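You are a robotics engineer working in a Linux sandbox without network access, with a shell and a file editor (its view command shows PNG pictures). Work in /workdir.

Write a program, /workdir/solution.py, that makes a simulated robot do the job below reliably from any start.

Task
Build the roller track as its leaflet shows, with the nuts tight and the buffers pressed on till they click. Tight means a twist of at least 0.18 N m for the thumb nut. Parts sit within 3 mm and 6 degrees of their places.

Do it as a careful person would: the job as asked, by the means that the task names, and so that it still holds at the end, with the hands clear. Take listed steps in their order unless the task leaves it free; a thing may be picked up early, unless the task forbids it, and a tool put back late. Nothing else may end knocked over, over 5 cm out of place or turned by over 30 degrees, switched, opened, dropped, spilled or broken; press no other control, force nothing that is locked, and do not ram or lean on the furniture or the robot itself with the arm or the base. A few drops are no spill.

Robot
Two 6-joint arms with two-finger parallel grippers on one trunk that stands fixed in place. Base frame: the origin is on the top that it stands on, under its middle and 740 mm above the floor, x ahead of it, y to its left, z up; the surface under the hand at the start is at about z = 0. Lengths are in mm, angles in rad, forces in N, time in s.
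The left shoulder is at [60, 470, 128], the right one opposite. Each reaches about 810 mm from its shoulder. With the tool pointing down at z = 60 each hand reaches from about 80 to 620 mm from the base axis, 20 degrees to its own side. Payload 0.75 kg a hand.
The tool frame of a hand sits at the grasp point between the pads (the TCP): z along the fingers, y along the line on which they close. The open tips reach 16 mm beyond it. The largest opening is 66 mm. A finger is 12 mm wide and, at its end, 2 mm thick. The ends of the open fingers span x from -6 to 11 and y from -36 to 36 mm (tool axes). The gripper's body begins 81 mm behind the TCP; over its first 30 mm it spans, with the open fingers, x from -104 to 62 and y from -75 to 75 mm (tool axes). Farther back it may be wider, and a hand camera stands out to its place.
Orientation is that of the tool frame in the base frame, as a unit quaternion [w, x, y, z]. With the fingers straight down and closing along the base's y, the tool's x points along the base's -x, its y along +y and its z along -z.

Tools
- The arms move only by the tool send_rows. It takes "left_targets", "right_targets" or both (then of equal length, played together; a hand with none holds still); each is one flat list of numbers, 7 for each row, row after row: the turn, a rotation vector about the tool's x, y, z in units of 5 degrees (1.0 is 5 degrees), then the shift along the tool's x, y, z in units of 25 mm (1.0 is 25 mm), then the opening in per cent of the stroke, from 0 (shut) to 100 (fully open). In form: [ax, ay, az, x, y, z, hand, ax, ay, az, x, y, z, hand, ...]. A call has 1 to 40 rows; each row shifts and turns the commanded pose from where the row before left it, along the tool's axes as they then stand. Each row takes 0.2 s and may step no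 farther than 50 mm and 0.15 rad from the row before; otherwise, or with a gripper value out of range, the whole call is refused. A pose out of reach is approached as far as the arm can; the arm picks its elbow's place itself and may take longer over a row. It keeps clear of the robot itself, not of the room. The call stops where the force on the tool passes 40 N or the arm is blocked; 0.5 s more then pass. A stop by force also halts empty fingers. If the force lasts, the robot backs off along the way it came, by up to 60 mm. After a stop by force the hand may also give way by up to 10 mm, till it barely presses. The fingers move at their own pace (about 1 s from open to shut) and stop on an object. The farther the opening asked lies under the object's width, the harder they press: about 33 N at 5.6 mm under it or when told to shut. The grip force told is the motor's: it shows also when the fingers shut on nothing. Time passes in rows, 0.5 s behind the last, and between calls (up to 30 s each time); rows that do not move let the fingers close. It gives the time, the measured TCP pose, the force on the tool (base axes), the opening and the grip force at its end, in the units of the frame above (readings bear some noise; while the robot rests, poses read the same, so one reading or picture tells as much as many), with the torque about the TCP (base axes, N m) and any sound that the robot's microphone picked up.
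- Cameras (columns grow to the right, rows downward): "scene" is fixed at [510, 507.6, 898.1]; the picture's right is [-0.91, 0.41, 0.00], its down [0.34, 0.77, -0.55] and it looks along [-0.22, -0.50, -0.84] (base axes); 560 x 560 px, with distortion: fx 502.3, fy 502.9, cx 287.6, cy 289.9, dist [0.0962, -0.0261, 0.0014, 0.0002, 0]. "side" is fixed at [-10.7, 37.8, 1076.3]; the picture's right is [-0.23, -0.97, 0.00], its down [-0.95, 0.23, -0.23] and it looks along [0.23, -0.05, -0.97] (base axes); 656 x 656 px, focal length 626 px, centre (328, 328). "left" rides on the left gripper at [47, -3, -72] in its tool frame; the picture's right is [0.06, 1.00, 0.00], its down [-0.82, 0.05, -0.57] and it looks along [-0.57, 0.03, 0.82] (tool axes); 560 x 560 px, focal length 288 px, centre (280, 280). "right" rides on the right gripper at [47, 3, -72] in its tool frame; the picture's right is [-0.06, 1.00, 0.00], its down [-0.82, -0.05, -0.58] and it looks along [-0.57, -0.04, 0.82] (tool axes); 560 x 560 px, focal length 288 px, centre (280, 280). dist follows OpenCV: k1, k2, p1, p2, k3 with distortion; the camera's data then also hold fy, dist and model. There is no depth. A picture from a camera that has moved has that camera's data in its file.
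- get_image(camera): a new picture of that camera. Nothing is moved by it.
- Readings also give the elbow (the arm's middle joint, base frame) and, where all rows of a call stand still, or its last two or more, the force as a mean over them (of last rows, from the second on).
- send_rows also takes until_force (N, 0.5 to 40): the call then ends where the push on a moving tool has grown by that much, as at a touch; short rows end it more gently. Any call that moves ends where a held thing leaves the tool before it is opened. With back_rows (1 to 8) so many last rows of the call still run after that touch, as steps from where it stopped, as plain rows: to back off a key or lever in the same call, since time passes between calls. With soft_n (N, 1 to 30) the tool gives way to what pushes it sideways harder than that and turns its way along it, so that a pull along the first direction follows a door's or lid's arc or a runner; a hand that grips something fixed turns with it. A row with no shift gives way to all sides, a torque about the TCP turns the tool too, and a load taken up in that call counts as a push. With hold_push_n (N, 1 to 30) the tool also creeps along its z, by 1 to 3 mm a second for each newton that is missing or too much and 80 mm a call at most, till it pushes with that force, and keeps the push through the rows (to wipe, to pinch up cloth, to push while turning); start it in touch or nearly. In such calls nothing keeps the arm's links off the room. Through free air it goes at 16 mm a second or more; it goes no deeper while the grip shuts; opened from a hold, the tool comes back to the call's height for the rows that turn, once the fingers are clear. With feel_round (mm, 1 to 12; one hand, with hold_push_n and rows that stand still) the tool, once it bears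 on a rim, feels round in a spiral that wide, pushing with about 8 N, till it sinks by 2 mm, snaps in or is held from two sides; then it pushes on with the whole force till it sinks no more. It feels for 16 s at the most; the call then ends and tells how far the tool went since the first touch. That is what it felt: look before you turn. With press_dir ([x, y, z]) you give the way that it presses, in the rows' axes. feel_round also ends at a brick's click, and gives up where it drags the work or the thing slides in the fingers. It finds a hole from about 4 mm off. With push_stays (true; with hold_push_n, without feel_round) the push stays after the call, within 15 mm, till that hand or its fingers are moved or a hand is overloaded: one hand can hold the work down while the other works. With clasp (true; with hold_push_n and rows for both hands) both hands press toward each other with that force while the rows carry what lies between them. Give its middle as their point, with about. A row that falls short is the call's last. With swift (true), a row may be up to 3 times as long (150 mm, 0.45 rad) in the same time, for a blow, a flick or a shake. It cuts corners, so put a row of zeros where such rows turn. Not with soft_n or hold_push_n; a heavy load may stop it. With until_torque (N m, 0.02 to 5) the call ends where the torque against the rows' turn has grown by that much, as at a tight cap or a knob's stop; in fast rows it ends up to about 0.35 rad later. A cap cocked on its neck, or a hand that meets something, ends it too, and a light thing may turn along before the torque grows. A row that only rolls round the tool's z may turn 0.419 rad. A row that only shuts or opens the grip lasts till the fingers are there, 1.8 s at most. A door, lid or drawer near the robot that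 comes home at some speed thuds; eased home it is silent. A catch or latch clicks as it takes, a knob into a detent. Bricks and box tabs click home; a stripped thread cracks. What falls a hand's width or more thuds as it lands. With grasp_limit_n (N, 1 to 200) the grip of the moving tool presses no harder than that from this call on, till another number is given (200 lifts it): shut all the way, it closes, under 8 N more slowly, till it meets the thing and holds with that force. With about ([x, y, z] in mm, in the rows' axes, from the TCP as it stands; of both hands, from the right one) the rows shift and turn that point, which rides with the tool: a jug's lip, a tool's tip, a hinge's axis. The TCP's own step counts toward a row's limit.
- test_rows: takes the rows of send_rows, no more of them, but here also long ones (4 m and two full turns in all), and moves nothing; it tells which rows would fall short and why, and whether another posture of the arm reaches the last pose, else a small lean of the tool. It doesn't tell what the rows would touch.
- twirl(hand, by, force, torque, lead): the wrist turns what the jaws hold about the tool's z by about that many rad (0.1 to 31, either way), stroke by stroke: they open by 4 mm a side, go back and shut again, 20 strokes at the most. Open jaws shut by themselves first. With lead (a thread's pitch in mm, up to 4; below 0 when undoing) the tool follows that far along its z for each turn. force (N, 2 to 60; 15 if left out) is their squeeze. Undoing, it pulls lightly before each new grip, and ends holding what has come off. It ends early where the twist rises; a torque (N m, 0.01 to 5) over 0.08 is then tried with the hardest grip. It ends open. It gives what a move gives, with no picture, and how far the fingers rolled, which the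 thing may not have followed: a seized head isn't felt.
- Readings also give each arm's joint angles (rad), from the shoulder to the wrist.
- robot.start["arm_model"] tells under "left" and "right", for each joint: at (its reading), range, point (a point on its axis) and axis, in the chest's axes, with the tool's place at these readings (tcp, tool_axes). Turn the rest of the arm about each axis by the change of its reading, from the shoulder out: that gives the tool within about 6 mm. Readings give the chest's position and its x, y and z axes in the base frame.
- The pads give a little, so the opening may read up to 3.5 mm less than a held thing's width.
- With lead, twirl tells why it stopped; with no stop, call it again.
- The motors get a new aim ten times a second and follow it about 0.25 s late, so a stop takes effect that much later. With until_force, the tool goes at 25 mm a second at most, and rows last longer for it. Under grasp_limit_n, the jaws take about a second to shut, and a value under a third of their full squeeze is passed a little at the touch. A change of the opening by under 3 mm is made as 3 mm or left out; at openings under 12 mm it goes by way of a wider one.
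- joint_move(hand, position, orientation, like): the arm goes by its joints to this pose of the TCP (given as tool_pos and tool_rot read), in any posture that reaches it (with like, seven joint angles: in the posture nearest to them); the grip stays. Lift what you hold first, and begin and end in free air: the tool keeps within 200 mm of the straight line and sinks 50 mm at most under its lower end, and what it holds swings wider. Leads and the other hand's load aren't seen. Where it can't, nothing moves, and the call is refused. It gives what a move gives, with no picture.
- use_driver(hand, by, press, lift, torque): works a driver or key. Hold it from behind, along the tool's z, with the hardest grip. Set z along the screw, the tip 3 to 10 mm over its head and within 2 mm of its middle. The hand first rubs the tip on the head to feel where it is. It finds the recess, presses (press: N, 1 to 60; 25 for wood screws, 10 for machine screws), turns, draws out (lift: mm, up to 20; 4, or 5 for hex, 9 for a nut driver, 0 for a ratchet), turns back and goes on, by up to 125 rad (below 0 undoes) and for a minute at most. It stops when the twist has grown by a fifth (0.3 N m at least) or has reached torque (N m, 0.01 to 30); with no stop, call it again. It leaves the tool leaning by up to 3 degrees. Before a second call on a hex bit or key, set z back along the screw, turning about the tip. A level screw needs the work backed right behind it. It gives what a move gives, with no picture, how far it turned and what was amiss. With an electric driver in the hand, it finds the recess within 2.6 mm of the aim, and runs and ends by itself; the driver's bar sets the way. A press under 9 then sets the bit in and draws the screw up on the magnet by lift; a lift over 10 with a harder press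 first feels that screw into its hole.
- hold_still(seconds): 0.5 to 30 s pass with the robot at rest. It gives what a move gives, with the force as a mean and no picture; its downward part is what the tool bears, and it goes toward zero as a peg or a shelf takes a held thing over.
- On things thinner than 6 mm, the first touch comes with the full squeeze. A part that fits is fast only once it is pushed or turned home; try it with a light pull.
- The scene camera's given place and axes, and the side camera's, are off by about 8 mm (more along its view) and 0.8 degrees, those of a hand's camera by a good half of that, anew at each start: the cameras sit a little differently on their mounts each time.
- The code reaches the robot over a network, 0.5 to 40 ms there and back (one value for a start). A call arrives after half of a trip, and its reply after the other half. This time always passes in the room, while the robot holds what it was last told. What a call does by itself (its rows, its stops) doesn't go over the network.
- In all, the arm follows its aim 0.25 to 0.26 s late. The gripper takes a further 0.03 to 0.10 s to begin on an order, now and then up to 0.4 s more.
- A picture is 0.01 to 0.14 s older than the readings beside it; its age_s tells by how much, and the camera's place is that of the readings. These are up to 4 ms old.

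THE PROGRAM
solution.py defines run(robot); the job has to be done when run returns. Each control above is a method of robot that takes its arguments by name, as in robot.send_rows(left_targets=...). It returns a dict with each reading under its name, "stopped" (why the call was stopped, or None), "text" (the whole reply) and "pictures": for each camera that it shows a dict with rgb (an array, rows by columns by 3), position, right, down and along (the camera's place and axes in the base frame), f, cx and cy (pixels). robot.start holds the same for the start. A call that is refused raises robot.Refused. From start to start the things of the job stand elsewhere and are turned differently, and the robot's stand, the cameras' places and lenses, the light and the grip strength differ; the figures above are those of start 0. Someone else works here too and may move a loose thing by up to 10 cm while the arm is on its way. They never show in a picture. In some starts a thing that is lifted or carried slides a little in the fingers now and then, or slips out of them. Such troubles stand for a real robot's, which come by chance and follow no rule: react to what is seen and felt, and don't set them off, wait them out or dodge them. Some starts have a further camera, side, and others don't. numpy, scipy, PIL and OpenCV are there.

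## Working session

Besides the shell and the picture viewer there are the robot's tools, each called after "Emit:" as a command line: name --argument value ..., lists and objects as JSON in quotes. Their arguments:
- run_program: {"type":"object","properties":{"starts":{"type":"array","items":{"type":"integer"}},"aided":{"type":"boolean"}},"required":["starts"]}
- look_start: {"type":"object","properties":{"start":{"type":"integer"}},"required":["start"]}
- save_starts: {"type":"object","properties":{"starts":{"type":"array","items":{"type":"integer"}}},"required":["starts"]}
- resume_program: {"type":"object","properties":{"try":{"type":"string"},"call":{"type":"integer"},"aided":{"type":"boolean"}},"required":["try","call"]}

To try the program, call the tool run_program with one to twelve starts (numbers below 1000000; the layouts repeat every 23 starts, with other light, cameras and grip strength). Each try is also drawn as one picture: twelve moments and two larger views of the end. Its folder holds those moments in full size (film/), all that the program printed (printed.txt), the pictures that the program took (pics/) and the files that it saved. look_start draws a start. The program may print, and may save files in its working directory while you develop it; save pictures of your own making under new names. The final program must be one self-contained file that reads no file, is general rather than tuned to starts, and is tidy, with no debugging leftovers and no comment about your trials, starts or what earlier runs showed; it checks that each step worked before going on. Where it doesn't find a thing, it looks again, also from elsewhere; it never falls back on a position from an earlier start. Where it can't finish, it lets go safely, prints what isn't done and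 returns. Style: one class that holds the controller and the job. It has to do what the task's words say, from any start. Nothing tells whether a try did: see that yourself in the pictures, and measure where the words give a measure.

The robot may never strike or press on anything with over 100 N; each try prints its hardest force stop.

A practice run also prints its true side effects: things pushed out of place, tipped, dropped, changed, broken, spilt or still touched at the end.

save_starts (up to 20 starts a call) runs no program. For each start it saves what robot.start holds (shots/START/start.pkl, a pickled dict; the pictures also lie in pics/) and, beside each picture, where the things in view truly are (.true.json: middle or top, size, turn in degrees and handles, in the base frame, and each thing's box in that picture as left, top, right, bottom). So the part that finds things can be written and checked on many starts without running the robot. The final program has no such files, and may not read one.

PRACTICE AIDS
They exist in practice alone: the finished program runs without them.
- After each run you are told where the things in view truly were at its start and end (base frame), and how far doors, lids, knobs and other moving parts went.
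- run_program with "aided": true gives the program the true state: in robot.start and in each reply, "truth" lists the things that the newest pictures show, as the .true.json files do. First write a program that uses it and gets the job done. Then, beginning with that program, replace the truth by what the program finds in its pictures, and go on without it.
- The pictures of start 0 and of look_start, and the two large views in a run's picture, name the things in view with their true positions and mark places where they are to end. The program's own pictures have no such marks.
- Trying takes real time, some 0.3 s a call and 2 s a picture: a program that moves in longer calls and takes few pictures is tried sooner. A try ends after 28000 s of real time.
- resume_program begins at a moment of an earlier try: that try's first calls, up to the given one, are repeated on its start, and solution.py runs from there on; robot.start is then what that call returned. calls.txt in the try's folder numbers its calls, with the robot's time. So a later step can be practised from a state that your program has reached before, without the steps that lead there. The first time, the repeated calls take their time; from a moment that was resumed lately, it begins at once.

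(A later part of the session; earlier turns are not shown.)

```bash
cd /workdir/dev; cat src/1_geometry.py src/2_shapes.py
```

```text
"""Build the roller track in the leaflet's order: rollers, buffers, stop plate, rails, thumb nuts, flag.

The arms are first calibrated on pictures of the track's frame. Each part is then found by its colour, measured by
fitting its edges, carried by whichever arm reaches (with a stop on the way where one grip won't do), set in and
checked in a new picture. Lengths are in mm and angles in rad; a pose is a 4 x 4 matrix.
"""
import contextlib
import functools
import itertools
from types import SimpleNamespace as Record

import cv2
import numpy as np
from numpy.linalg import inv, norm
from scipy.spatial.distance import cdist
from scipy.spatial.transform import Rotation

X, Y, Z = np.eye(3)
DEG = np.pi / 180


# ------------------------------------------------------------------------------------------------ rigid motions

def shift(*vector):
    pose = np.eye(4)
    pose[:3, 3] = np.ravel(vector)
    return pose


def turn(vector):
    pose = np.eye(4)
    pose[:3, :3] = cv2.Rodrigues(np.asarray(vector, float))[0]
    return pose


def twist(six):
    """The pose for a shift and a rotation vector."""
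    return shift(six[:3]) @ turn(six[3:])


def untwist(pose):
    return np.r_[pose[:3, 3], Rotation.from_matrix(pose[:3, :3]).as_rotvec()]


def apply(pose, points):
    return np.asarray(points, float) @ pose[:3, :3].T + pose[:3, 3]


def adjoint(pose):
    """Carries a small twist from a pose's own axes into those of its parent."""
    out = np.kron(np.eye(2), pose[:3, :3])
    out[:3, 3:] = np.cross(pose[:3, 3], pose[:3, :3].T).T
    return out


def spread(sigmas, axes):
    """The covariance of a twist whose six standard deviations are given along other axes."""
    carry = adjoint(axes)
    return carry @ np.diag(np.square(sigmas)) @ carry.T


def facing(pose):
    """A pose's rotation alone."""
    return shift(-pose[:3, 3]) @ pose


def upright(pose):
    """The pose on the table with the same place and heading."""
    return shift(*pose[:2, 3], 0) @ turn(Z * np.arctan2(pose[1, 0], pose[0, 0]))


def offset(one, other):
    """How far two poses are apart, counting a degree as a millimetre."""
    return norm(untwist(inv(one) @ other) * (1, 1, 1, 57, 57, 57))


def between(start, end, share):
    return shift((end[:3, 3] - start[:3, 3]) * share) @ start @ turn(untwist(inv(start) @ end)[3:] * share)


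# ------------------------------------------------------------------------------------------------------ the arms

DOWN = np.diag([-1., 1, -1, 1])
SIDE = {"left": -1, "right": 1}
OTHER = {"left": "right", "right": "left"}
SHOULDER = {"left": np.array([60., 470, 128]), "right": np.array([60., -470, 128])}
UPPER_ARM, FOREARM, HAND = np.array([59.5, 0, 300]), 300., 199.7
JOINT_LOW = np.array([-2.9, -0.44, 0.55, -2.9, 0.25, -2.97])
JOINT_HIGH = np.array([2.9, 1.17, 2.95, 2.9, 2.13, 2.97])
RAISED, TUCKED = np.array([-0.05, 1.55, 0, 1.65]), np.array([-0.35, 1.7, 0, 1.8])    # joints 2 to 5, hand high up
PLAY = np.array([2.8, 18, 7.5, 2, 3.5, 3]) * 1e-3      # how far friction lets each joint trail its aim
SAG = np.array([0, -2, -1, 0, 0, 0]) * 1e-3            # the middle of that play
HIGH = SAG - PLAY * (0, 0.7, 0.7, 0, 0, 0)             # a lead under which the arm trails above its way, not below
LAST_JOINT = np.eye(6)[5]
STROKE = 66.
PAD = np.array([4., 0, 8])                             # the middle of the pads, in the tool's axes
CAMERA = {"left": shift(50.5, -2, -78) @ turn(np.array([-28, -26.5, 83.5]) * DEG),
          "right": shift(51.5, 3, -77.5) @ turn(np.array([-26.8, -28.8, 90.5]) * DEG)}


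def chain(hand, joints):
    """The tool's pose at these joint angles, with each joint's axis and a point on it."""
    side = SIDE[hand]
    pose, axes, points = shift(SHOULDER[hand]), [], []
    for axis, angle, link in zip((side * Z, Y, Y, side * Z, Y, side * Z), joints,
                                 (0 * Z, UPPER_ARM, FOREARM * Z, 0 * Z, 0 * Z, HAND * Z)):
        axes.append(pose[:3, :3] @ axis)
        points.append(pose[:3, 3])
        pose = pose @ turn(axis * angle) @ shift(link)
    return pose, np.array(axes), np.array(points)


def forward(hand, joints):
    return chain(hand, joints)[0]


def jacobian(hand, joints, point=(0, 0, 0)):
    pose, axes, points = chain(hand, joints)
    return np.vstack([np.cross(axes, apply(pose, point) - points).T, axes.T])


def inverse(hand, pose):
    """The joint angles for a pose, elbow up; out of reach the arm comes out stretched."""
    side, upper = SIDE[hand], norm(UPPER_ARM)
    wrist = pose[:3, 3] - pose[:3, 2] * HAND - SHOULDER[hand]
    heading, kink = np.arctan2(wrist[1], wrist[0]), np.arctan2(UPPER_ARM[0], UPPER_ARM[2])
    bend = np.arccos(min(1, max(-1, (wrist @ wrist - upper ** 2 - FOREARM ** 2) / (2 * upper * FOREARM))))
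    lean = (np.arctan2(np.hypot(*wrist[:2]), wrist[2])
            - np.arctan2(FOREARM * np.sin(bend), upper + FOREARM * np.cos(bend)))
    rest = turn(-Y * (lean + bend)) @ turn(-Z * heading) @ pose
    return np.array([side * heading, lean - kink, bend + kink, side * np.arctan2(rest[1, 2], rest[0, 2]),
                     np.arctan2(np.hypot(*rest[:2, 2]), rest[2, 2]), side * np.arctan2(rest[2, 1], -rest[2, 0])])


def joint_room(joints):
    """How far the joints are from the nearest end of their working range."""
    return min((joints - JOINT_LOW).min(), (JOINT_HIGH - joints).min())


@functools.lru_cache(None)
def gripper_balls(gap):
    """Balls (x, y, z, radius) in the tool's axes that cover the gripper; those of its body include a margin."""
    balls = []
    for z in (16, 12, 8, 3, -3, -10, -18, -27, -37, -46, -55, -64):
        back, front, inner, outer = (np.interp(-z, (-16, 37, 52, 73), ends) for ends in
                                     ((-1.5, -22, -29, -23), (9, 20, 27, 25), (0, 5.5, 7, 7), (2.4, 25, 31, 32)))
        balls += [(x, side * (gap / 2 + y), z, (16 - z) / 20) for side in (1, -1) for y in (inner, outer)
                  for x in np.linspace(back, front, 3 if z > -5 else 5)]
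    balls += [(x, y, -87, 20) for x in (-18, 14) for y in np.linspace(-60, 60, 7)]
    balls += [(55, 0, -85, 16), (36, 0, -86, 10), (-50, 0, -122, 18), (-12, 0, -120, 36), (-10, 0, -160, 45)]
    balls += [(x, y, z, 20) for x, z in ((-78, -118), (-100, -106), (-104, -122)) for y in (-14, 14)]
    return np.array(balls + [(0, 0, -HAND, 48)])


def finger_outline(gap):
    """Sharp edges of the two fingers, by which a hand's camera finds its own place."""
    lines = []
    for side in (1, -1):
        front, back, root, low, high = (np.array((x, side * (gap / 2 + y), z)) for x, y, z in (
            (9, -0.05, 15.5), (-1.43, -0.1, 15.97), (-26.14, 6.82, -51.7), (8.54, 2.26, 14.8), (19.03, 24.84, -37)))
        lines += [(front, back, 8), (back, root, 40),
                  (low + (high - low) * 0.03, low + (high - low) * (0.9 if gap > 45 else 0.7), 30)]
    return solid(lines)


def finger_hulls(gap):
    """Corners of convex pieces that hide what lies behind the fingers."""
    blade = [(9, 0, 16), (-1.5, 0, 16), (9, 2.4, 16), (-1.5, 2.4, 16),
             (-27, 6.8, -52), (-27, 30, -52), (19.5, 25, -37), (18.5, 5.5, -37)]
    root = [(x, y, z) for x, z in ((19, -37), (25, -42), (28, -52), (24, -78), (-22, -78), (-26, -55))
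            for y in (6.5, 33)]
    return [(np.array(piece) + Y * gap / 2) * (1, side, 1) for piece in (blade, root) for side in (1, -1)]


def apart(balls, others):
    """The least distance between two sets of balls."""
    return (cdist(balls[:, :3], others[:, :3]) - balls[:, 3:] - others[:, 3]).min()


def sweep(start, end):
    """Postures from one to another, all joints turning evenly, about a centimetre apart."""
    return np.linspace(start, end, int(norm((end - start) * (550, 550, 400, 200, 200, 150)) / 10) + 2)


def paced(hand, postures):
    """The postures of a leg at which rows end: gently at both ends, and within a row's limits."""
    poses = [forward(hand, joints) for joints in postures]
    steps = [untwist(inv(one) @ two) for one, two in zip(poses, poses[1:])]
    rows = np.cumsum([0] + [max(norm(step[:3]) / 40, norm(step[3:]) / 0.135, 1e-6) for step in steps])
    if rows[-1] < 0.01:
        return []
    marks = np.cumsum([0.5] + [1] * int(rows[-1]) + [0.5, 0.2])
    return np.transpose([np.interp(marks / marks[-1] * rows[-1], rows, angles) for angles in np.transpose(postures)])


# -------------------------------------------------------------------------------------------------------- shapes

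def solid(lines=(), rings=(), boxes=(), drums=(), fillet=None):
    """A shape: edges to look for in pictures, and the boxes and drums that it fills.

    A line is (from, to, points), a ring (axis, middle, radius, points), a box two opposite corners and a drum
    (axis, middle, radius, half length, points on each line of its outline). An axis is 0, 1 or 2.
    A fillet (height and radius of its middle line, own radius, points) rounds the top of a drum about z.
    """
    points, ways = [np.zeros((0, 3))], [np.zeros((0, 3))]
    for start, end, count in lines:
        way = np.subtract(end, start)
        points.append(start + np.outer(np.arange(1, count + 1) / (count + 1), way))
        ways.append(np.tile(way / norm(way), (count, 1)))
    for axis, middle, radius, count in rings:
        angles, plane = np.arange(count) * 2 * np.pi / count, np.delete(np.eye(3), axis, 0)
        points.append(middle + radius * np.c_[np.cos(angles), np.sin(angles)] @ plane)
        ways.append(np.c_[-np.sin(angles), np.cos(angles)] @ plane)
    boxes = np.sort(np.reshape(boxes, (-1, 2, 3)).astype(float), 1)
    corners = [*boxes.reshape(-1, 3), np.zeros(3)]
    for axis, middle, radius, half, _ in drums:
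        size = np.where(np.arange(3) == axis, half, radius)
        corners += [middle - size, middle + size]
    return Record(points=np.vstack(points), ways=np.vstack(ways), boxes=boxes, drums=drums, fillet=fillet,
                  low=np.min(corners, 0), high=np.max(corners, 0))


def joined(pieces):
    """One shape made of posed shapes that are turned by right angles only."""
    drums = [(int(abs(pose[:3, axis]).argmax()), apply(pose, middle), *rest)
             for shape, pose in pieces for axis, middle, *rest in shape.drums]
    whole = solid(boxes=np.vstack([apply(pose, shape.boxes) for shape, pose in pieces]), drums=drums)
    whole.points = np.vstack([apply(pose, shape.points) for shape, pose in pieces])
    whole.ways = np.vstack([shape.ways @ pose[:3, :3].T for shape, pose in pieces])
    return whole


def grown(shape, by):
    return solid(boxes=shape.boxes + [[-by], [by]],
                 drums=[(axis, middle, radius + by, half + by, 0) for axis, middle, radius, half, _ in shape.drums])


def box_lines(low, high, counts):
    """The twelve edges of a box, with so many points on those along x, y and z."""
    lines = []
    for corner in itertools.product(*zip(low, high)):
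        lines += [(corner, np.where(np.arange(3) == axis, high, corner), counts[axis])
                  for axis in range(3) if corner[axis] == low[axis]]
    return lines


def distance(shape, points, far=90.):
    """How far points (in the shape's axes) lie outside it; values above far are lower bounds."""
    def outside(excess):
        return norm(np.maximum(excess, 0), axis=-1) + np.minimum(excess.max(-1), 0)

    out = outside(np.maximum(shape.low - points, points - shape.high))
    near = out < far
    if near.any():
        points = points[near]
        gaps = [outside(np.maximum(shape.boxes[:, :1] - points, points - shape.boxes[:, 1:]))]
        for axis, middle, radius, half, _ in shape.drums:
            local = points - middle
            gaps.append(outside(np.c_[norm(np.delete(local, axis, 1), axis=1) - radius, abs(local[:, axis]) - half]))
        out[near] = np.vstack(gaps).min(0)
    return out


def hidden(shape, points, eye, grow):
    """Which points the shape, grown by so much, hides from the eye."""
    rays = eye - points
    rays[abs(rays) < 1e-9] = 1e-9
    first = (shape.boxes[:, 0] - grow - points[:, None]) / rays[:, None]
    last = (shape.boxes[:, 1] + grow - points[:, None]) / rays[:, None]
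    out = (np.minimum(first, last).max(2).clip(0) < np.maximum(first, last).min(2).clip(None, 1)).any(1)
    for axis, middle, radius, half, _ in shape.drums:
        local = points - middle
        across, way = np.delete(local, axis, 1), np.delete(rays, axis, 1)
        length = (way ** 2).sum(1)
        nearest = -(across * way).sum(1) / length
        chord = np.sqrt((nearest ** 2 - ((across ** 2).sum(1) - (radius + grow) ** 2) / length).clip(0))
        ends = np.sort([(end * (half + grow) - local[:, axis]) / rays[:, axis] for end in (-1, 1)], 0)
        out |= np.maximum(ends[0], nearest - chord).clip(0) < np.minimum(ends[1], nearest + chord).clip(None, 1)
    return out


# The frame's axes: x toward the buffer end, the flag's socket at +y, z up from the table.
FRAME_TOP = 49.8
NOTCHES = 86.6 - 46.04 * np.arange(6)
BRAKE_NOTCHES = (0, 3)
STUDS = [(x, y) for y in (78, -78) for x in (63.57, -120.56)]
PINS = [(131.63, 32), (131.63, -32)]
PLATE_SLOT = 154.69
SOCKET = ((117.5, 72.4, FRAME_TOP), (137.85, 85.8, 71.6))


def frame_shape():
    end, top = 168.5, FRAME_TOP
    lines, rings, boxes, drums = box_lines(*SOCKET, (4, 4, 4)), [], [SOCKET], []
    cuts = [(x, 5.7, 4.37, 39.2) for x in NOTCHES[::-1]] + [(PLATE_SLOT, 4.7, 3.24, 16.5)]
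    for side in (1, -1):
        inner, joint, outer = side * 65, side * 76, side * 87
        lines += [((-end, y, z), (end, y, z), count) for y, z, count in ((outer, top, 60), (outer, 0, 12))]
        for x in (end, -end):
            lines += [((x, outer, top), (x, inner, top), 8)] + [((x, y, 0), (x, y, top), 5) for y in (inner, outer)]
        boxes.append(((-end, joint, 0), (end, outer, top)))
        x = -end
        for middle, mouth, half, floor in cuts:
            lines += [((x, inner, top), (middle - mouth, inner, top), 8),
                      ((middle - half, inner, floor), (middle + half, inner, floor), 2)]
            for wall in (-1, 1):
                lines += [((middle + wall * mouth, inner, top), (middle + wall * mouth, joint, top), 3),
                          ((middle + wall * half, inner, floor), (middle + wall * half, inner, top - 3), 2)]
            boxes += [((x, inner, 0), (middle - mouth, joint, top)),
                      ((middle - mouth, inner, 0), (middle + mouth, joint, floor))]
            x = middle + mouth
        lines.append(((x, inner, top), (end, inner, top), 2))
        boxes.append(((x, inner, 0), (end, joint, top)))
    for places, foot, tip, radius in ((STUDS, top, 76, 2.97), (PINS, 31.4, 47.9, 2.85)):
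        drums += [(2, (x, y, (foot + tip - 1.5) / 2), 3.92, (tip - 1.5 - foot) / 2, 6) for x, y in places]
        rings += [(2, (x, y, tip), radius, 10) for x, y in places]
    for near, far, height in ((148.5, 114.9, 31.4), (16.3, -23.3, 19.5), (-123.8, -163.4, 19.5)):
        boxes.append(((near, -65, 0), (far, 65, height)))
        lines += [((x, -65, height), (x, 65, height), 25) for x in (near, far)]
        lines += [((near, y, height), (far, y, height), 8) for y in (-65, 65)]
    return solid(lines, rings, boxes, drums)


def roller_shape():
    rings = [(0, side * x * X, radius, count) for side in (1, -1)
             for x, radius, count in ((59.4, 13.8, 24), (62.9, 12.3, 16))]
    return solid(rings=rings, drums=[(0, 0 * X, 14, 59.4, 20), (0, 0 * X, 12.3, 62.9, 0), (0, 0 * X, 4, 74.5, 0)])


def rail_shape():
    box = (-136, -11, -9), (136, 11, 9)
    return solid(box_lines(*box, (30, 6, 3)), [(2, (x, 0, 9), 4.5, 12) for x in (-92.07, 92.07)], [box])


def plate_shape():
    lines = [((-71, y, z), (71, y, z), 20) for y in (-3, 3) for z in (-39, 39)]
    lines += [((x, y, -35), (x, y, 35), 12) for y in (-3, 3) for x in (-75, 75)]
    return solid(lines, boxes=[((-75, -3, -39), (75, 3, 39))])


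def flag_shape():
    head, stem = ((-23, -2.5, 16), (23, 2.5, 60)), ((-6, -2.5, -60), (6, 2.5, 16))
    return solid(box_lines(*head, (10, 1, 8)) + box_lines(*stem, (2, 0, 12)), boxes=[head, stem])


def nut_shape():
    return solid(rings=[(2, 9 * Z, 13.07, 24), (2, -5 * Z, 13.07, 16), (2, 9 * Z, 4.25, 20)],
                 drums=[(2, 2 * Z, 13.07, 7, 3), (2, 0 * Z, 8, 9, 0)])


def buffer_shape():
    return solid(rings=[(2, -19.9 * Z, 10.7, 32)], drums=[(2, -1.7 * Z, 10.7, 18.2, 10), (2, 0 * Z, 7.3, 19.9, 0)],
                 fillet=(16.5, 7.3, 3.4, 40))


def grid(*ranges):
    return np.array(list(itertools.product(*ranges)), float)


def spins(axis, count):
    return [turn(axis * 2 * np.pi * k / count) for k in range(count)]


def roller_kind(colour, count):
    return Record(
        shape=roller_shape(), colour=colour, count=count, width=28, play=9, lift=26, depth=11, loose=0, leeway=2.5,
        skin=grid(range(-50, 51, 10), [0], [0]),
        balls=np.r_[grid(range(-50, 51, 10), [0], [0], [14]), grid((-70, 70), [0], [0], [4])],
        alike=[flip @ spin for flip in spins(Z, 2) for spin in spins(X, 48)],
        holds=[(0, 0, 4, 7, 0)], tilts=(0, 12, 24),
        rests=[(np.eye(4), 22, (120, 28), (22,))], falls=[(np.eye(4), 14, (120, 28), (14,))])


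# For each kind of part, in axes at its middle:
#   width, play  what the fingers close on, and how much wider they open to go round it
#   lift, depth  how far above its place it is free to travel, and how far it goes into its place
#   loose        how far above its place it rests till it is pressed or screwed on
#   leeway       how far from its place it may seem in a picture when it is there
#   skin, balls  points that show its colour, and balls that cover it
#   alike        turns that leave it looking the same
#   holds, tilts which point (x, z) may be held at which point (x, z) of the tool at what cost, and at what angles
#   rests        how it may lie: turn, height, size of its outline from above, heights at which it fills that outline
KINDS = {
    "steel roller": roller_kind("grey", 4),
    "brake roller": roller_kind("orange", 2),
    "buffer": Record(
        shape=buffer_shape(), colour="black", count=2, width=22, play=10, lift=30, depth=16.5, loose=5, leeway=2.5,
        skin=grid([-4, 4], [-4, 4], [-14, 0, 14]), balls=grid([0], [0], (-9, 0, 9), [12]),
        alike=spins(Z, 24), holds=[(0, 7, 4, 10, 0), (0, 7, 4, 12.5, 1.2), (0, 0, 4, 13, 1.5), (0, -7, 4, 12.5, 2)],
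        tilts=(0, 15, 30, 38, 45, 52, 60, 75, 90, 105, 120),
        rests=[(turn(Y * 90 * DEG), 11, (40, 22), (11,))], falls=[(np.eye(4), 20, (22, 22), (4, 36))]),
    "stop plate": Record(
        shape=plate_shape(), colour="red", count=1, width=6, play=16, lift=48, depth=33.5, loose=0, leeway=2.5,
        skin=grid(range(-66, 67, 12), [0], (-10, 10, 30)), balls=grid(range(-70, 71, 14), [0], range(-35, 36, 14), [4]),
        alike=spins(Z, 2), holds=[(0, 26, 4, 8, 0), (-30, 28, 4, 8, 0.6), (30, 28, 4, 8, 0.6)], tilts=(0, 15, 30, 42),
        rests=[(np.eye(4), 45, (150, 6), (30, 80))], falls=[]),
    "rail": Record(
        shape=rail_shape(), colour="yellow", count=2, width=22, play=11, lift=40, depth=26.2, loose=0, leeway=5,
        skin=grid(range(-130, 131, 20), (-6, 6), [8]), balls=grid(range(-126, 127, 14), [0], [2], [11]),
        alike=spins(Z, 2), holds=[(0, 3, 4, 8, 0), (0, 4, 4, 10, 0.5)], tilts=(0, 10, 20, 30, 40),
        rests=[(np.eye(4), 9, (272, 22), (2, 17))], falls=[]),
    "thumb nut": Record(
        shape=nut_shape(), colour="yellow", count=4, width=26.5, play=11, lift=24, depth=8.7, loose=6.8, leeway=3,
        skin=grid((-7, 7), (-7, 7), (3, 8)), balls=grid([0], [0], [4], [13]),
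        alike=spins(Z, 24), holds=[(0, 3.5, 1.5, 8, 0)], tilts=(0, 12, 24, 36),
        rests=[(np.eye(4), 9, (26, 26), (6, 17))], falls=[]),
    "flag": Record(
        shape=flag_shape(), colour="blue", count=1, width=5, play=16, lift=36, depth=21.8, loose=0, leeway=2.5,
        skin=grid(range(-18, 19, 6), [0], [59]),
        balls=np.r_[grid((-18, 0, 18), [0], (21, 38, 55), [6]), grid([0], [0], range(-54, 15, 10), [6])],
        alike=spins(Z, 2), holds=[(0, 40, 4, 8, 0), (0, 2, 4, 8, 0.3)], tilts=(0, 15, 30, 45, 55),
        rests=[(np.eye(4), 66, (46, 5), (86, 122))], falls=[]),
}
FRAME = frame_shape()
ROLLER_SIDES = solid(drums=[(*drum[:4], drum[4] // 2) for drum in roller_shape().drums])
ACROSS = turn(Z * 90 * DEG)
SLOTS = [shift(x, 0, 43.2) @ ACROSS for x in NOTCHES]
STEPS = {"steel roller": [slot for number, slot in enumerate(SLOTS) if number not in BRAKE_NOTCHES],
         "brake roller": [SLOTS[number] for number in BRAKE_NOTCHES],
         "buffer": [shift(*pin, 51.4) for pin in PINS],
         "stop plate": [shift(PLATE_SLOT, 0, 55.5) @ ACROSS],
         "rail": [shift(-28.5, y, 58.8) for y in (78, -78)],
         "thumb nut": [shift(*stud, 76.8) for stud in STUDS],
         "flag": [shift(127.7, 79.1, 109.8)]}
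LEAFLET = solid(box_lines((0, -215, 0), (1, 215, 305), (0, 40, 30)), boxes=[((0, -215, 0), (4, 215, 305))])
LEAFLET_LEAN = turn(Y * 28.6 * DEG)
TRAY = solid(boxes=[((-81, -135, 0), (81, 135, 6)), ((65, -135, 0), (81, 135, 26)), ((-65, -135, 0), (-81, 135, 26))])
HOLDERS = {"stop plate": solid(boxes=[((-50, -28, -45), (50, 28, -23)), ((-90, -28, -45), (90, 28, -39))]),
           "flag": solid(boxes=[((-13, -9.5, -66), (13, 9.5, -40)), ((-20, -28, -66), (20, 28, -60))])}
ROBOT = solid(drums=[(2, (0, 0, 30), 48, 30, 0), (2, (-8, 0, 130), 32, 130, 0), (2, (-25, 0, 400), 35, 200, 0)]
              + [(2, (60, y, half), radius, half, 0) for y in (470, -470) for radius, half in ((111, 6), (70, 60))])


STANDOFF = shift(0, 0, -60)      # from a grip back to where the hand looks at the part
NUDGES = [(0, 0), (0, 0), (1.3, 0), (-1.3, 0), (0, 1.3), (0, -1.3)]
LOOKOUTS = np.array([(440, 70), (420, 290), (240, 270), (120, -60), (130, -230), (290, -250), (450, -80), (480, -260),
                     (620, -400), (460, -430), (290, -430)], float)
RUNNING_GRIP, HARD_GRIP = 12, 200      # N; the first lets the fingers slip before a thread can come to harm
TIGHT = 0.28                     # N m at the wrist: the 0.18 that are asked for, the joint's friction and a margin
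NUT_HOLD = shift(0, 0, 11.5) @ DOWN     # a nut's pose in the tool's axes while it is turned
RAIL_CANTS = (0, 8, -8, 15, -15)       # degrees by which the fingers may roll a rail that lies close to something
END_OVER = turn(Y * np.pi)
STOPOVER = 3.                    # what changing hands or grips costs in a plan


def new_part(name, pose):
    """A part lies at a pose, or in a seat of the frame, or is in a hand with a grip, or is lost."""
    return Record(name=name, kind=KINDS[name], pose=pose, seat=None, hand=None, grip=None, lost=False, done=False,
                  holder=(HOLDERS[name], pose) if name in HOLDERS else None, mishaps=0, evidence=0.)


def carried(pose, balls):
    return np.c_[apply(pose, balls[:, :3]), balls[:, 3]]


@functools.lru_cache(None)
def grips(name):
    """The ways to hold a kind of part: its pose in the tool's axes, and a cost."""
    kind, found = KINDS[name], []
    body = gripper_balls(0)[gripper_balls(0)[:, 2] < -70]
    tilts = sorted({way * tilt for tilt in kind.tilts for way in (1, -1)})
    for (x, z, pad_x, pad_z, cost), tilt in itertools.product(kind.holds, tilts):
        grip = shift(pad_x, 0, pad_z) @ DOWN @ turn(Y * tilt * DEG) @ shift(-x, 0, -z)
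        if apart(body, carried(grip, kind.balls)) > 0:
            found.append((grip, cost))
    return found


def walls(right, ahead):
    return solid(boxes=[((-500, right - 200, 0), (1000, right, 900)), ((ahead, -900, 0), (ahead + 200, 900, 900))])
```

```bash
cd /workdir/dev; cat src/3_vision.py src/4_motion.py
```

```text
# -------------------------------------------------------------------------------------------------------- vision

def make_view(picture, camera, gap, wood):
    """Prepare a hand camera's picture, given the camera's pose on the tool, the fingers' gap and the table's hue."""
    rgb = picture["rgb"].astype(np.float32)
    level = np.median(rgb[::8, ::8].sum(2)) / 3 + 10
    soft = cv2.GaussianBlur(np.log(rgb + 0.25 * level), (0, 0), 0.7)
    dx, dy = cv2.Sobel(soft, -1, 1, 0) / 8, cv2.Sobel(soft, -1, 0, 1) / 8
    tensor = np.dstack([(dx * dx - dy * dy).sum(2), 2 * (dx * dy).sum(2), (dx * dx + dy * dy).sum(2)])
    tensor = cv2.GaussianBlur(tensor, (0, 0), 0.9)
    view = Record(image=cv2.GaussianBlur(rgb / level, (0, 0), 0.6), slopes=tensor[..., :2] / (tensor[..., 2:] + 9e-4),
                  focal=picture["f"], centre=np.array([picture["cx"], picture["cy"]]) - 0.5)
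    view.wood, view.colours = colours(rgb, wood)
    gripper = np.zeros(rgb.shape[:2], np.uint8)
    gripper[-35:] = 1
    for hull in finger_hulls(gap) if gap is not None else ():
        cv2.fillConvexPoly(gripper, cv2.convexHull(project(view, apply(inv(camera), hull)).astype(np.int32)), 1)
    view.free = cv2.dilate(gripper, np.ones((7, 7), np.uint8)) == 0
    return view


def colours(rgb, wood):
    """The hue of the table's wood, found anew if it is None, and a mask for each colour, judged against it."""
    red, green, blue = np.log(cv2.GaussianBlur(rgb, (0, 0), 0.8) + 3).transpose(2, 0, 1)
    red, blue = red - green, blue - green
    if wood is None:
        brown = (abs(red - 0.25) < 0.2) & (abs(blue + 0.42) < 0.25) & (green > 3.6)
        wood = [np.median(plane[brown]) for plane in (red, green, blue)] if brown.mean() > 0.05 else (0.22, 4.4, -0.35)
    red, blue = red - wood[0], blue - wood[2]
    cool = blue - red
    table = (abs(cool) < 0.2) & (abs(red) < 0.12) & (green > wood[1] - 0.9)
    light = green - (np.median(green[table]) if table.mean() > 0.05 else wood[1])
    return wood, {"yellow": (blue < -0.38) & (red < 0.18 - 0.2 * blue), "orange": (blue < -0.3) & (red > 0.3),
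                  "red": (red > 0.5) & (blue > -0.4), "blue": cool > 1.15, "slate": (cool > 0.5) & (light > -1.3),
                  "black": (light < -0.75) & (cool > 0.2) | (light < -1.3),
                  "grey": (cool > 0.27) & (cool < 1) & (light > -0.75),
                  "white": (cool > 0.27) & (cool < 0.85) & (light > -0.25), "wood": table}


def project(view, points):
    return points[..., :2] / np.maximum(points[..., 2:], 1e-3) * view.focal + view.centre


def sample(image, pixels, border=cv2.BORDER_CONSTANT):
    return cv2.remap(image, pixels.astype(np.float32), None, cv2.INTER_LINEAR, borderMode=border)


def lookup(mask, pixels):
    """A mask's values at pixels; False at the picture's border and beyond."""
    index = np.rint(pixels.clip(0, len(mask) - 1)).astype(int)
    return mask[index[..., 1], index[..., 0]] & (index.min(-1) >= 3) & (index.max(-1) < len(mask) - 3)


def in_sight(view, points, others):
    """Which points, in the camera's axes, are in the picture and hidden neither by the fingers nor by others."""
    seen = (points[:, 2] > 15) & lookup(view.free, project(view, points))
    for shape, pose in others:
        back = inv(pose)
        seen[seen] = ~hidden(shape, apply(back, points[seen]), back[:3, 3], 0.8)
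    return seen


def visible_edges(view, shape, pose, others):
    """The edge points that show when the shape has this pose in the camera's axes, with their pixels, their
    normals in the picture and how a twist of the shape moves them along those normals."""
    eye = inv(pose)[:3, 3]
    points, ways = [shape.points], [shape.ways]
    for axis, middle, radius, half, count in shape.drums:
        along = np.eye(3)[axis]
        toward = (eye - middle) * (1 - along)
        near = min(radius / norm(toward), 1)
        toward = toward / norm(toward)
        for side in (1, -1) if count else ():
            rim = middle + radius * (near * toward + side * np.sqrt(1 - near ** 2) * np.cross(along, toward))
            points.append(rim + np.outer(np.linspace(-half, half, count + 2)[1:-1], along))
            ways.append(np.tile(along, (count, 1)))
    if shape.fillet:
        height, radius, rounding, count = shape.fillet
        out = np.array([spin[:3, 0] for spin in spins(Z, count)])
        slope = np.arctan((radius - out @ eye) / (eye[2] - height))
        out, slope = out[slope > 0], slope[slope > 0, None]
        points.append(out * (radius + rounding * np.cos(slope)) + Z * (height + rounding * np.sin(slope)))
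        ways.append(np.cross(Z, out))
    points, ways = np.vstack(points), np.vstack(ways)
    placed = apply(pose, points)
    pixels = project(view, placed)
    tangents = project(view, apply(pose, points + 0.1 * ways)) - pixels
    lengths = norm(tangents, axis=1)
    keep = lengths * placed[:, 2] > 0.025 * view.focal
    keep[keep] = in_sight(view, placed[keep], others)
    keep[keep] = ~hidden(shape, points[keep], eye, -0.25)
    points, placed, normals = points[keep], placed[keep], tangents[keep, ::-1] * (1, -1) / lengths[keep, None]
    pull = np.c_[normals, -(normals * placed[:, :2]).sum(1) / placed[:, 2]] * view.focal / placed[:, 2:] @ pose[:3, :3]
    return Record(points=points, pixels=pixels[keep], normals=normals, motion=np.c_[pull, np.cross(points, pull)])


def edge_offsets(view, edges, reach):
    """Along each normal, where the three strongest edges of the picture lie and how much they count."""
    steps = np.arange(-reach - 1.5, reach + 1.6, 0.5)
    pixels = edges.pixels[:, None] + steps[:, None] * edges.normals[:, None]
    along = edges.normals[:, None, ::-1] * (1, -1)
    profile = sum(sample(view.image, pixels + along * k, cv2.BORDER_REPLICATE) for k in (-1, 0, 1)) / 3
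    change = norm(profile[:, 2:] - profile[:, :-2], axis=2)
    before, here, after = change[:, :-2], change[:, 1:-1], change[:, 2:]
    peak = (here > before) & (here >= after) & lookup(view.free, pixels[:, 2:-2])
    offsets = steps[2:-2] + peak * 0.25 * (before - after) / np.minimum(before - 2 * here + after, -1e-9)
    strength = peak * here / (norm(profile[:, 2:-2], axis=2) + 0.4)
    best = np.argsort(-strength, 1)[:, :3]
    strength, offsets = np.take_along_axis(strength, best, 1), np.take_along_axis(offsets, best, 1)
    return offsets, strength ** 2 / (strength ** 2 + 0.025 ** 2) * np.sqrt(strength / (strength[:, :1] + 1e-9))


def refine(view, shape, guess, doubt, start, others=(), rounds=((5, 2.5), (3, 1.2), (2, 0.7))):
    """Pull a shape's edges from a start onto those of the picture, held by a guess with the covariance doubt."""
    fit, hold = Record(pose=start, score=0., count=0, information=np.zeros((6, 6))), inv(doubt)
    for reach, width in rounds:
        edges = visible_edges(view, shape, fit.pose, others)
        if len(edges.points) < 6:
            return Record(pose=start, score=0., count=0, information=np.zeros((6, 6)))
        offsets, strength = edge_offsets(view, edges, reach)
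        step, drift, scale = np.zeros(6), untwist(inv(guess) @ fit.pose), max(width, 1) ** -2
        for _ in range(6):
            weights = strength * np.exp(-0.5 * ((offsets - (edges.motion @ step)[:, None]) / width) ** 2)
            weights = weights / (weights.sum(1, keepdims=True) + 0.25) * scale
            information = (edges.motion.T * weights.sum(1)) @ edges.motion
            step = np.linalg.solve(information + hold, edges.motion.T @ (weights * offsets).sum(1) - hold @ drift)
        score = (strength * np.exp(-0.5 * (offsets - (edges.motion @ step)[:, None]) ** 2)).max(1).mean()
        fit = Record(pose=fit.pose @ twist(step), score=score, count=len(edges.points), information=information)
    return fit


def locate(view, shape, guess, doubt, others=(), tries=600):
    """The best fit of a shape near a guess: a random search on the directions of edges, then refinement."""
    edges, random = visible_edges(view, shape, guess, others), np.random.default_rng(0)
    if len(edges.points) < 6:
        return refine(view, shape, guess, doubt, guess, others)
    chosen = random.permutation(len(edges.points))[:240]
    across, down = edges.normals[chosen].T
    wanted, root = np.c_[across ** 2 - down ** 2, 2 * across * down].astype(np.float32), np.linalg.cholesky(doubt)
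    variances, axes = np.linalg.eigh(2 * root.T @ edges.motion.T @ edges.motion @ root / len(edges.points))
    reach, root, slopes = np.sqrt(variances.clip(1e-9)), root @ axes, view.slopes * view.free[..., None]

    def merit(trials, blur):
        twists = trials.reshape(-1, 6) @ root.T
        turned = edges.points[chosen] @ Rotation.from_rotvec(twists[:, 3:]).as_matrix().transpose(0, 2, 1)
        found = sample(cv2.GaussianBlur(slopes, (0, 0), blur), project(view, apply(guess, turned + twists[:, None, :3])))
        return (found * wanted).sum(2).mean(1).reshape(trials.shape[:-1]) * np.exp(-(trials ** 2).sum(-1) / 150)

    blur = float(np.clip(reach.max() / 5, 1, 4))
    trials = random.normal(size=(tries, 6))
    trials, best = trials[np.argsort(-merit(trials, blur))], []
    while len(trials) and len(best) < 20:
        best.append(trials[0])
        trials = trials[norm((trials - trials[0]) * reach, axis=1) > 1.5 * blur]
    best = np.array(best)
    for width in np.maximum(blur * np.array([1, 0.8, 0.6, 0.5, 0.3, 0.3]), 0.7):
        trials = best[:, None] + random.normal(size=(len(best), 40, 6)) * np.minimum(0.5, 0.7 * width / reach)
        trials[:, 0] = best
        merits = merit(trials, width)
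        best = trials[np.arange(len(best)), merits.argmax(1)][np.argsort(-merits.max(1))[:max(3, len(best) * 3 // 4)]]
    fits = [refine(view, shape, guess, doubt, guess @ twist(root @ trial), others) for trial in (np.zeros(6), *best)]
    return max(fits, key=lambda fit: fit.score * min(fit.count, len(edges.points) * 0.8)
               * np.exp(-norm(np.linalg.solve(root, untwist(inv(guess) @ fit.pose))) ** 2 / 300))


def relocate(view, shape, guess, doubt, others):
    """Like locate, but a shape that has plainly moved farther than the doubt allows is found too."""
    near, far = locate(view, shape, guess, doubt, others), locate(view, shape, guess, 16 * doubt, others, 2500)
    return far if far.score > near.score + 0.04 and far.count > 0.7 * near.count else near


def colour_share(view, kind, pose, others):
    """The share of a part's visible skin that has its colour, at this pose in the camera's axes."""
    points = apply(pose, kind.skin)
    points = points[in_sight(view, points, others)]
    return lookup(view.colours[kind.colour], project(view, points)).mean() if len(points) > 1 else 0.


def hole_evidence(view, pose, others):
    """How plainly a view shows that a buffer at this pose has its hole in the end where it should be, from -1 to 1."""
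    eye = inv(pose)[:3, 3]
    face, circle = 20 * np.sign(eye[2]) * Z, np.array([spin[:3, 0] for spin in spins(Z, 16)])
    points = apply(pose, [circle * radius + face for radius in (1, 2.2, 6, 7.2)]).reshape(-1, 3)
    if not in_sight(view, points, others).all():
        return 0.
    middle, rim = sample(view.image, project(view, points).reshape(2, -1, 2)).sum(2).mean(1) + 0.02
    slant, span = abs(eye[2] - face[2]) / norm(eye - face), norm(eye - face)
    return (np.clip((0.7 - middle / rim) / 0.25, -1, 1) * -np.sign(eye[2]) * np.clip((slant - 0.3) / 0.3, 0, 1)
            * min(1, 250 / span) ** 2)


MAP_CORNER, MAP_STEP = np.array([-80., -760]), 2.
MAP = np.stack(np.meshgrid(np.arange(440), np.arange(640)), -1) * MAP_STEP + MAP_CORNER


def from_above(view, colour, heights):
    """Maps of the table: where something of this colour may stand at all these heights, and what the view covers."""
    filled = covered = cv2.circle(np.zeros(MAP.shape[:2], np.uint8),
                                  ((view.pose[:2, 3] - MAP_CORNER) / MAP_STEP).astype(int).tolist(),
                                  int(1.5 * view.pose[2, 3] / MAP_STEP), 1, -1) > 0
    lens = np.c_[np.eye(3, 2) * view.focal, [*view.centre, 1]] @ inv(view.pose)[:3]
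    masks = np.dstack([view.colours[colour], view.free]).astype(np.float32)
    for height in heights:
        plane = lens @ np.c_[np.eye(4, 2) * MAP_STEP, [*MAP_CORNER, height, 1]]
        seen = cv2.warpPerspective(masks, plane, MAP.shape[1::-1], flags=cv2.INTER_LINEAR | cv2.WARP_INVERSE_MAP)
        filled, covered = filled & (seen[..., 0] > 0.4), covered & (seen[..., 1] > 0.9)
    return filled & covered, covered


def blobs(filled, size):
    """Poses on the table for the patches of a map that could be all or most of an outline of this size."""
    poses = []
    filled = cv2.morphologyEx(filled.astype(np.uint8), cv2.MORPH_OPEN, np.ones((1 + size[1] // 14 * 2,) * 2, np.uint8)
                              ) if size[0] > 100 else filled.astype(np.uint8)
    for contour in cv2.findContours(filled, cv2.RETR_EXTERNAL, cv2.CHAIN_APPROX_SIMPLE)[0]:
        middle, sides, angle = cv2.minAreaRect(contour)
        width, length = (np.sort(sides) + 1) * MAP_STEP
        if 0.55 * size[0] < length < 1.15 * size[0] + 12 and 0.4 * size[1] < width < 1.5 * size[1] + 8:
            heading = turn(Z * (angle + 90 * (sides[0] < sides[1])) * DEG)
            pose, missing = shift(*(MAP_CORNER + np.array(middle) * MAP_STEP), 0) @ heading, (size[0] - length) / 2
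            poses += [pose @ shift(x, 0, 0) for x in ((-missing, missing) if missing > 8 else (0,))]
    return poses


def frame_guesses(view, count=4):
    """Where the frame may be, from its three slate crossbars with bare wood between them."""
    slate, wood = (from_above(view, colour, (20,))[0][::2, ::2].astype(np.float32) for colour in ("slate", "wood"))
    step, found = 2 * MAP_STEP, []
    x, y = np.meshgrid(*[np.arange(-46, 47) * step] * 2)
    for angle in np.arange(0, 180, 4) * DEG:
        along, across = x * np.cos(angle) + y * np.sin(angle), y * np.cos(angle) - x * np.sin(angle)
        inside = (abs(across) < 62) & (abs(along) < 156)
        bars = inside & ((abs(along) < 18) | (abs(along) > 120))
        match = cv2.filter2D(slate - wood, -1, (2. * bars - 1. * (inside & ~bars)).astype(np.float32),
                             borderType=cv2.BORDER_CONSTANT)
        _, best, _, place = cv2.minMaxLoc(match)
        found.append((best, shift(*(MAP_CORNER + np.array(place) * step), 0) @ turn(Z * angle)))
    poses = []
    for _, pose in sorted(found, key=lambda entry: -entry[0]):
        if all(norm(pose[:, 3] - other[:, 3]) > 25 or abs(pose[:, 0] @ other[:, 0]) < 0.98 for other in poses):
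            poses.append(pose)
    return [pose @ flip @ shift(4.7, 0, 0) for pose in poses[:count] for flip in spins(Z, 2)]


# ------------------------------------------------------------------------------------------------------- the job

class TrackBuilder:
    """Drives both arms and does the job. A step that goes wrong raises RuntimeError and is tried anew."""

    def __init__(self, robot):
        self.robot, self.reading = robot, robot.start
        self.arms = {hand: Record(aim=self.joints(hand), slack=np.zeros(6), gap=STROKE, load=None, wood=None,
                                  mount=CAMERA[hand], mount_doubt=np.diag([4, 4, 4, 0.015, 0.015, 0.015]) ** 2)
                     for hand in SIDE}
        self.errors, self.mishaps = np.zeros(39), (RuntimeError, robot.Refused)
        self.frame, self.parts, self.clicked = None, [], False
        self.attempt, self.failures, self.frame_lost = None, [], False
        self.fixtures = {"robot": (ROBOT, np.eye(4)), "walls": (walls(-585, 690), np.eye(4)),
                         "leaflet": (solid(boxes=[((0, -400, 0), (4, 250, 305))]), shift(500, 0, 0) @ LEAFLET_LEAN),
                         "unseen": (solid(boxes=[((-100, -800, 0), (800, 800, 128))]), np.eye(4))}
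        self.adopt(self.errors)

    # ---- where the arms are

    def joints(self, hand):
        """The joint angles as read, made finer with the pose that is read beside them."""
        joints = np.delete(self.reading[hand + "_joint angles"], 2)
        pose, weights = forward(hand, joints), np.repeat([1 / 0.15, 1 / 0.0012], 3)
        read = Rotation.from_quat(np.roll(self.reading[hand + "_tool_rot"], -1))
        miss = np.r_[self.reading[hand + "_tool_pos"] - pose[:3, 3],
                     (read * Rotation.from_matrix(pose[:3, :3].T)).as_rotvec()]
        effect = jacobian(hand, joints) * weights[:, None]
        return joints + np.linalg.solve(effect.T @ effect + np.eye(6) / 0.0007 ** 2, effect.T @ (miss * weights))

    def model(self, hand, errors):
        """An arm's joint offsets, its camera's pose on the tool and the error of its stand."""
        own, foot = errors[:36].reshape(2, 18)[int(hand == "right")], shift(SHOULDER[hand] - 48 * Z)
        return own[:6], twist(own[6:12]) @ self.arms[hand].mount, foot @ twist(own[12:]) @ inv(foot)

    def adopt(self, errors):
        self.errors = errors
        for hand, arm in self.arms.items():
            arm.offsets, arm.camera, arm.stand = self.model(hand, errors)

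    def tool(self, hand, joints=None):
        """Where the tool truly is, now or at these joint readings."""
        arm = self.arms[hand]
        return arm.stand @ forward(hand, (self.joints(hand) if joints is None else joints) + arm.offsets)

    def posture(self, hand, pose):
        """The joint readings at which the tool truly has this pose."""
        return inverse(hand, inv(self.arms[hand].stand) @ pose) - self.arms[hand].offsets

    def room(self, hand, pose):
        """How far a pose is within reach, as an angle; below zero it is out of reach or too near the arm's foot."""
        joints = self.posture(hand, pose)
        body = pose[:3, 3] - 100 * pose[:3, 2] - SHOULDER[hand]
        out = norm(body[:2])
        foot = 166 + 22 * abs(pose[:2, 1] @ body[:2]) / out - 0.3 * max(body[2] + 10, 0)
        return min(joint_room(joints), joint_room(joints + self.arms[hand].offsets) + 0.05, (out - foot) / 100)

    # ---- what is in the way

    def things(self, *without):
        """Shapes and poses of all that stands on the table."""
        lying = [part for part in self.parts
                 if part.hand is None and not part.lost and all(part is not other for other in without)]
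        return ([(FRAME, self.frame)] * (self.frame is not None) + list(self.fixtures.values())
                + [(part.kind.shape, self.place(part)) for part in lying]
                + [part.holder for part in self.parts if part.holder])

    def place(self, part):
        if part.hand:
            return self.tool(part.hand) @ part.grip
        return part.pose if part.seat is None else self.frame @ part.seat

    def put(self, part, pose):
        """Note where a part lies; one that lies on the frame goes where the frame goes."""
        local = inv(self.frame) @ pose
        riding = (abs(local[:2, 3]) < (168, 87)).all() and local[2, 3] > 30
        part.pose, part.seat, part.hand = pose, local if riding else None, None

    def body(self, hand, joints, gap, load=None):
        """Balls that cover the gripper, the forearm and a load, in the base frame."""
        balls = gripper_balls(round(gap))
        if load is not None:
            balls = np.r_[balls, carried(load.grip, load.kind.balls)]
        pose, _, points = chain(hand, joints + self.arms[hand].offsets)
        forearm = np.c_[np.linspace(points[3], points[2], 6)[1:], [42, 42, 42, 55, 76]]
        return np.r_[carried(self.arms[hand].stand @ pose, balls), forearm]

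    def gauge(self, hand, gap, load=None, without=(), alone=False):
        """A function that tells how far a posture keeps from the table, the things on it and the other arm."""
        things = [(shape, inv(pose)) for shape, pose in self.things(*without)]
        other = self.body(OTHER[hand], self.joints(OTHER[hand]), self.reading[OTHER[hand] + "_grip_width"])

        def clearance(joints):
            balls = self.body(hand, joints, gap, load)
            elbow = chain(hand, joints)[2][2]
            upper_arm = np.c_[np.linspace(SHOULDER[hand], elbow, 6)[:4], [50] * 4]
            gaps = [balls[:, 2]] + [distance(shape, apply(back, balls[:, :3])) for shape, back in things]
            return min((np.min(gaps, 0) - balls[:, 3]).min(), apart(balls[:-5], upper_arm),
                       np.inf if alone else apart(balls, other))

        return clearance

    # ---- moving

    def call(self, control, **arguments):
        self.reading = getattr(self.robot, control)(**arguments)
        self.clicked = self.clicked or any("heard" in line and ("snap" in line or "click" in line)
                                           for line in self.reading["text"].splitlines())
        return self.reading["stopped"]

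    def send(self, hand, aims, gap=None, rest=0, **options):
        """Aim the joints at these angles, a row for each, then rest for some rows.

        Tells whether a twist that was asked for ended the call. Any other stop is a mishap.
        """
        arm = self.arms[hand]
        arm.gap = arm.gap if gap is None else min(gap, STROKE)
        aims = [arm.aim, *aims]
        poses = [forward(hand, aim) for aim in aims]
        steps = [untwist(inv(one) @ two) for one, two in zip(poses, poses[1:])] + [np.zeros(6)] * rest
        rows = np.round([[*step[3:] / (5 * DEG), *step[:3] / 25, arm.gap / STROKE * 100] for step in steps], 7)
        for change in np.diff(aims, axis=0):
            arm.slack = np.clip(arm.slack + change / PLAY, -1, 1)
        arm.aim = aims[-1]
        for piece in np.array_split(rows, -(-len(rows) // 40)):
            stopped = self.call("send_rows", **{hand + "_targets": piece.ravel().tolist()}, **options)
            if stopped or "out of reach" in self.reading["text"]:
                arm.aim, arm.slack = self.joints(hand), np.zeros(6)
                if "until_torque" in options and "torque grew" in self.reading["text"]:
                    return True
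                raise RuntimeError(f"the {hand} arm was stopped: {stopped or 'out of reach'}")
        return False

    def roll(self, hand, angle, step=0.4, **options):
        """Turn the tool about its own axis by the last joint alone; clockwise is positive when it points down."""
        aim = self.arms[hand].aim
        aims = np.linspace(aim, aim + SIDE[hand] * angle * LAST_JOINT, int(abs(angle) / step) + 2)
        return self.send(hand, aims[1:], **options)

    def feel(self, hand):
        """Press down lightly and feel round in a small spiral, till what the hand holds sinks."""
        self.ease(hand)
        self.call("send_rows", **{hand + "_targets": [0] * 7}, hold_push_n=6, feel_round=2,
                  press_dir=(-forward(hand, self.joints(hand))[2, :3]).tolist())
        self.arms[hand].slack = np.zeros(6)
        self.rebase(hand)

    def rebase(self, hand):
        """In free air the aim leads the joints by their friction alone; this keeps errors from adding up."""
        arm = self.arms[hand]
        arm.aim = self.joints(hand) + SAG + arm.slack * PLAY

    def ease(self, hand):
        """Take off the push with which the arm bears on something."""
        arm, now = self.arms[hand], self.joints(hand)
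        lag = np.clip(arm.aim - now, SAG - PLAY, SAG + PLAY)
        if abs(arm.aim - now - lag).max() > 0.003:
            self.send(hand, np.linspace(arm.aim, now + lag, 3)[1:])
            arm.slack = (lag - SAG) / PLAY

    def line(self, hand, start, end, step=10.):
        """Postures along the straight way between two poses, without the first."""
        way = untwist(inv(start) @ end)
        count = int(max(norm(way[:3]), 250 * norm(way[3:])) / step) + 1
        return [self.posture(hand, between(start, end, k / count)) for k in range(1, count + 1)]

    def move(self, hand, target, point=PAD, step=15.):
        """Take a point of the tool precisely to its place at a pose nearby.

        Each joint is led by the lag that friction gives it. Where a joint would have to turn back by a hair,
        which it does unevenly, it stays and the others make up for it.
        """
        arm, now = self.arms[hand], self.joints(hand)
        path = np.array(self.line(hand, self.tool(hand), target, step))
        need, options = path[-1] - now, []
        effect = jacobian(hand, now, point) * np.array([1, 1, 0.35, 60, 60, 70])[:, None]
        for free in grid(*[(1, 0)] * 6):
            change = free * np.linalg.lstsq(effect * free, effect @ need, rcond=1e-4)[0]
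            lead = free * (np.sign(change) - arm.slack) * PLAY * 0.8
            options.append((norm(effect @ (change - need)) ** 2 + norm(0.22 * effect * lead) ** 2, change, lead))
        _, change, lead = min(options, key=lambda option: option[0])
        aims = np.clip(arm.aim - now, SAG - PLAY - 0.012, SAG + PLAY + 0.012) + lead + [now, *(path + change - need)]
        self.send(hand, [*aims[1:-1], 0.25 * aims[-2] + 0.75 * aims[-1], aims[-1]] if abs(need).max() > 0.015
                  else aims[-1:])
        turned = self.joints(hand) - now
        arm.slack = np.where((abs(turned) > 0.001) & (turned * change > 0), np.sign(turned), arm.slack)

    def settle(self, hand, target, point=PAD, within=0.45, span=20.):
        """Move till a point of the tool, and what reaches a span beyond it, is within so many mm over its place."""
        for _ in range(8):
            self.move(hand, target, point)
            error = target @ inv(self.tool(hand))
            miss = apply(target, point) - apply(self.tool(hand), point)
            if norm([*miss[:2], span * error[1, 0]]) < within and -within - 1 < miss[2] < within + 2.5:
                break
        return miss

    def route(self, hand, target, gap, load):
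        """Legs of postures that lead to a pose clear of everything, with a wide margin if that can be had."""
        gauge = self.gauge(hand, gap, load)
        clearance = functools.lru_cache(None)(lambda joints: gauge(np.array(joints)))

        def exits(joints):
            pose, ways = self.tool(hand, joints), [[[joints]]]
            for lift in (20, 45, 80, 120):
                for end in (shift(Z * lift) @ pose, pose @ shift(Z * -lift))[:1 + (load is None)]:
                    leg = [joints, *self.line(hand, pose, end)]
                    if min(map(joint_room, leg)) > -0.03:
                        ways.append([leg])
            return ways + [[*way, sweep(way[0][-1], way[0][-1] + share * (np.r_[joints[0], high, joints[5]] - way[0][-1]))]
                           for way in ways[:3] for high, share in ((RAISED, 0.3), (RAISED, 0.6), (RAISED, 1), (TUCKED, 1))]

        def clear(path, first, last):
            index = 0
            while index < len(path):
                spare = clearance(tuple(path[index])) - min(margin, first + margin / 7 * index - 2.5,
                                                            last + margin / 7 * (len(path) - 1 - index) - 2.5)
                if spare < 0:
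                    return False
                index += 1 + int(spare / 15)
            return True

        start, goal = self.joints(hand), self.posture(hand, target)
        first, last = gauge(start), gauge(goal)
        for margin in (15, 9, 4):
            outs = [way for way in exits(start) if clear(np.vstack(way), first, np.inf)]
            ins = [way for way in exits(goal) if clear(np.vstack(way), last, np.inf)]
            routes = [[*out, sweep(out[-1][-1], back[-1][-1]), *[leg[::-1] for leg in back[::-1]]]
                      for out in outs for back in ins]
            for legs in sorted(routes, key=lambda legs: sum(map(len, legs))):
                if clear(np.vstack(legs), first, last):
                    return legs
        raise RuntimeError(f"the {hand} arm has no clear way")

    def travel(self, hand, target, gap=None):
        """Go to a pose by a way that is clear."""
        arm = self.arms[hand]
        width = arm.load.kind.width if arm.load else max(arm.gap, gap or 0)
        legs = self.route(hand, target, width, arm.load)
        self.ease(hand)
        self.send(hand, [legs[0][0] + HIGH, *(aim + HIGH for leg in legs for aim in paced(hand, leg))], gap)
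        self.rebase(hand)

    def park(self, hand):
        resting = np.r_[0.15, RAISED, 0]
        if abs(self.joints(hand) - resting).max() > 0.1:
            self.travel(hand, self.tool(hand, resting))
```

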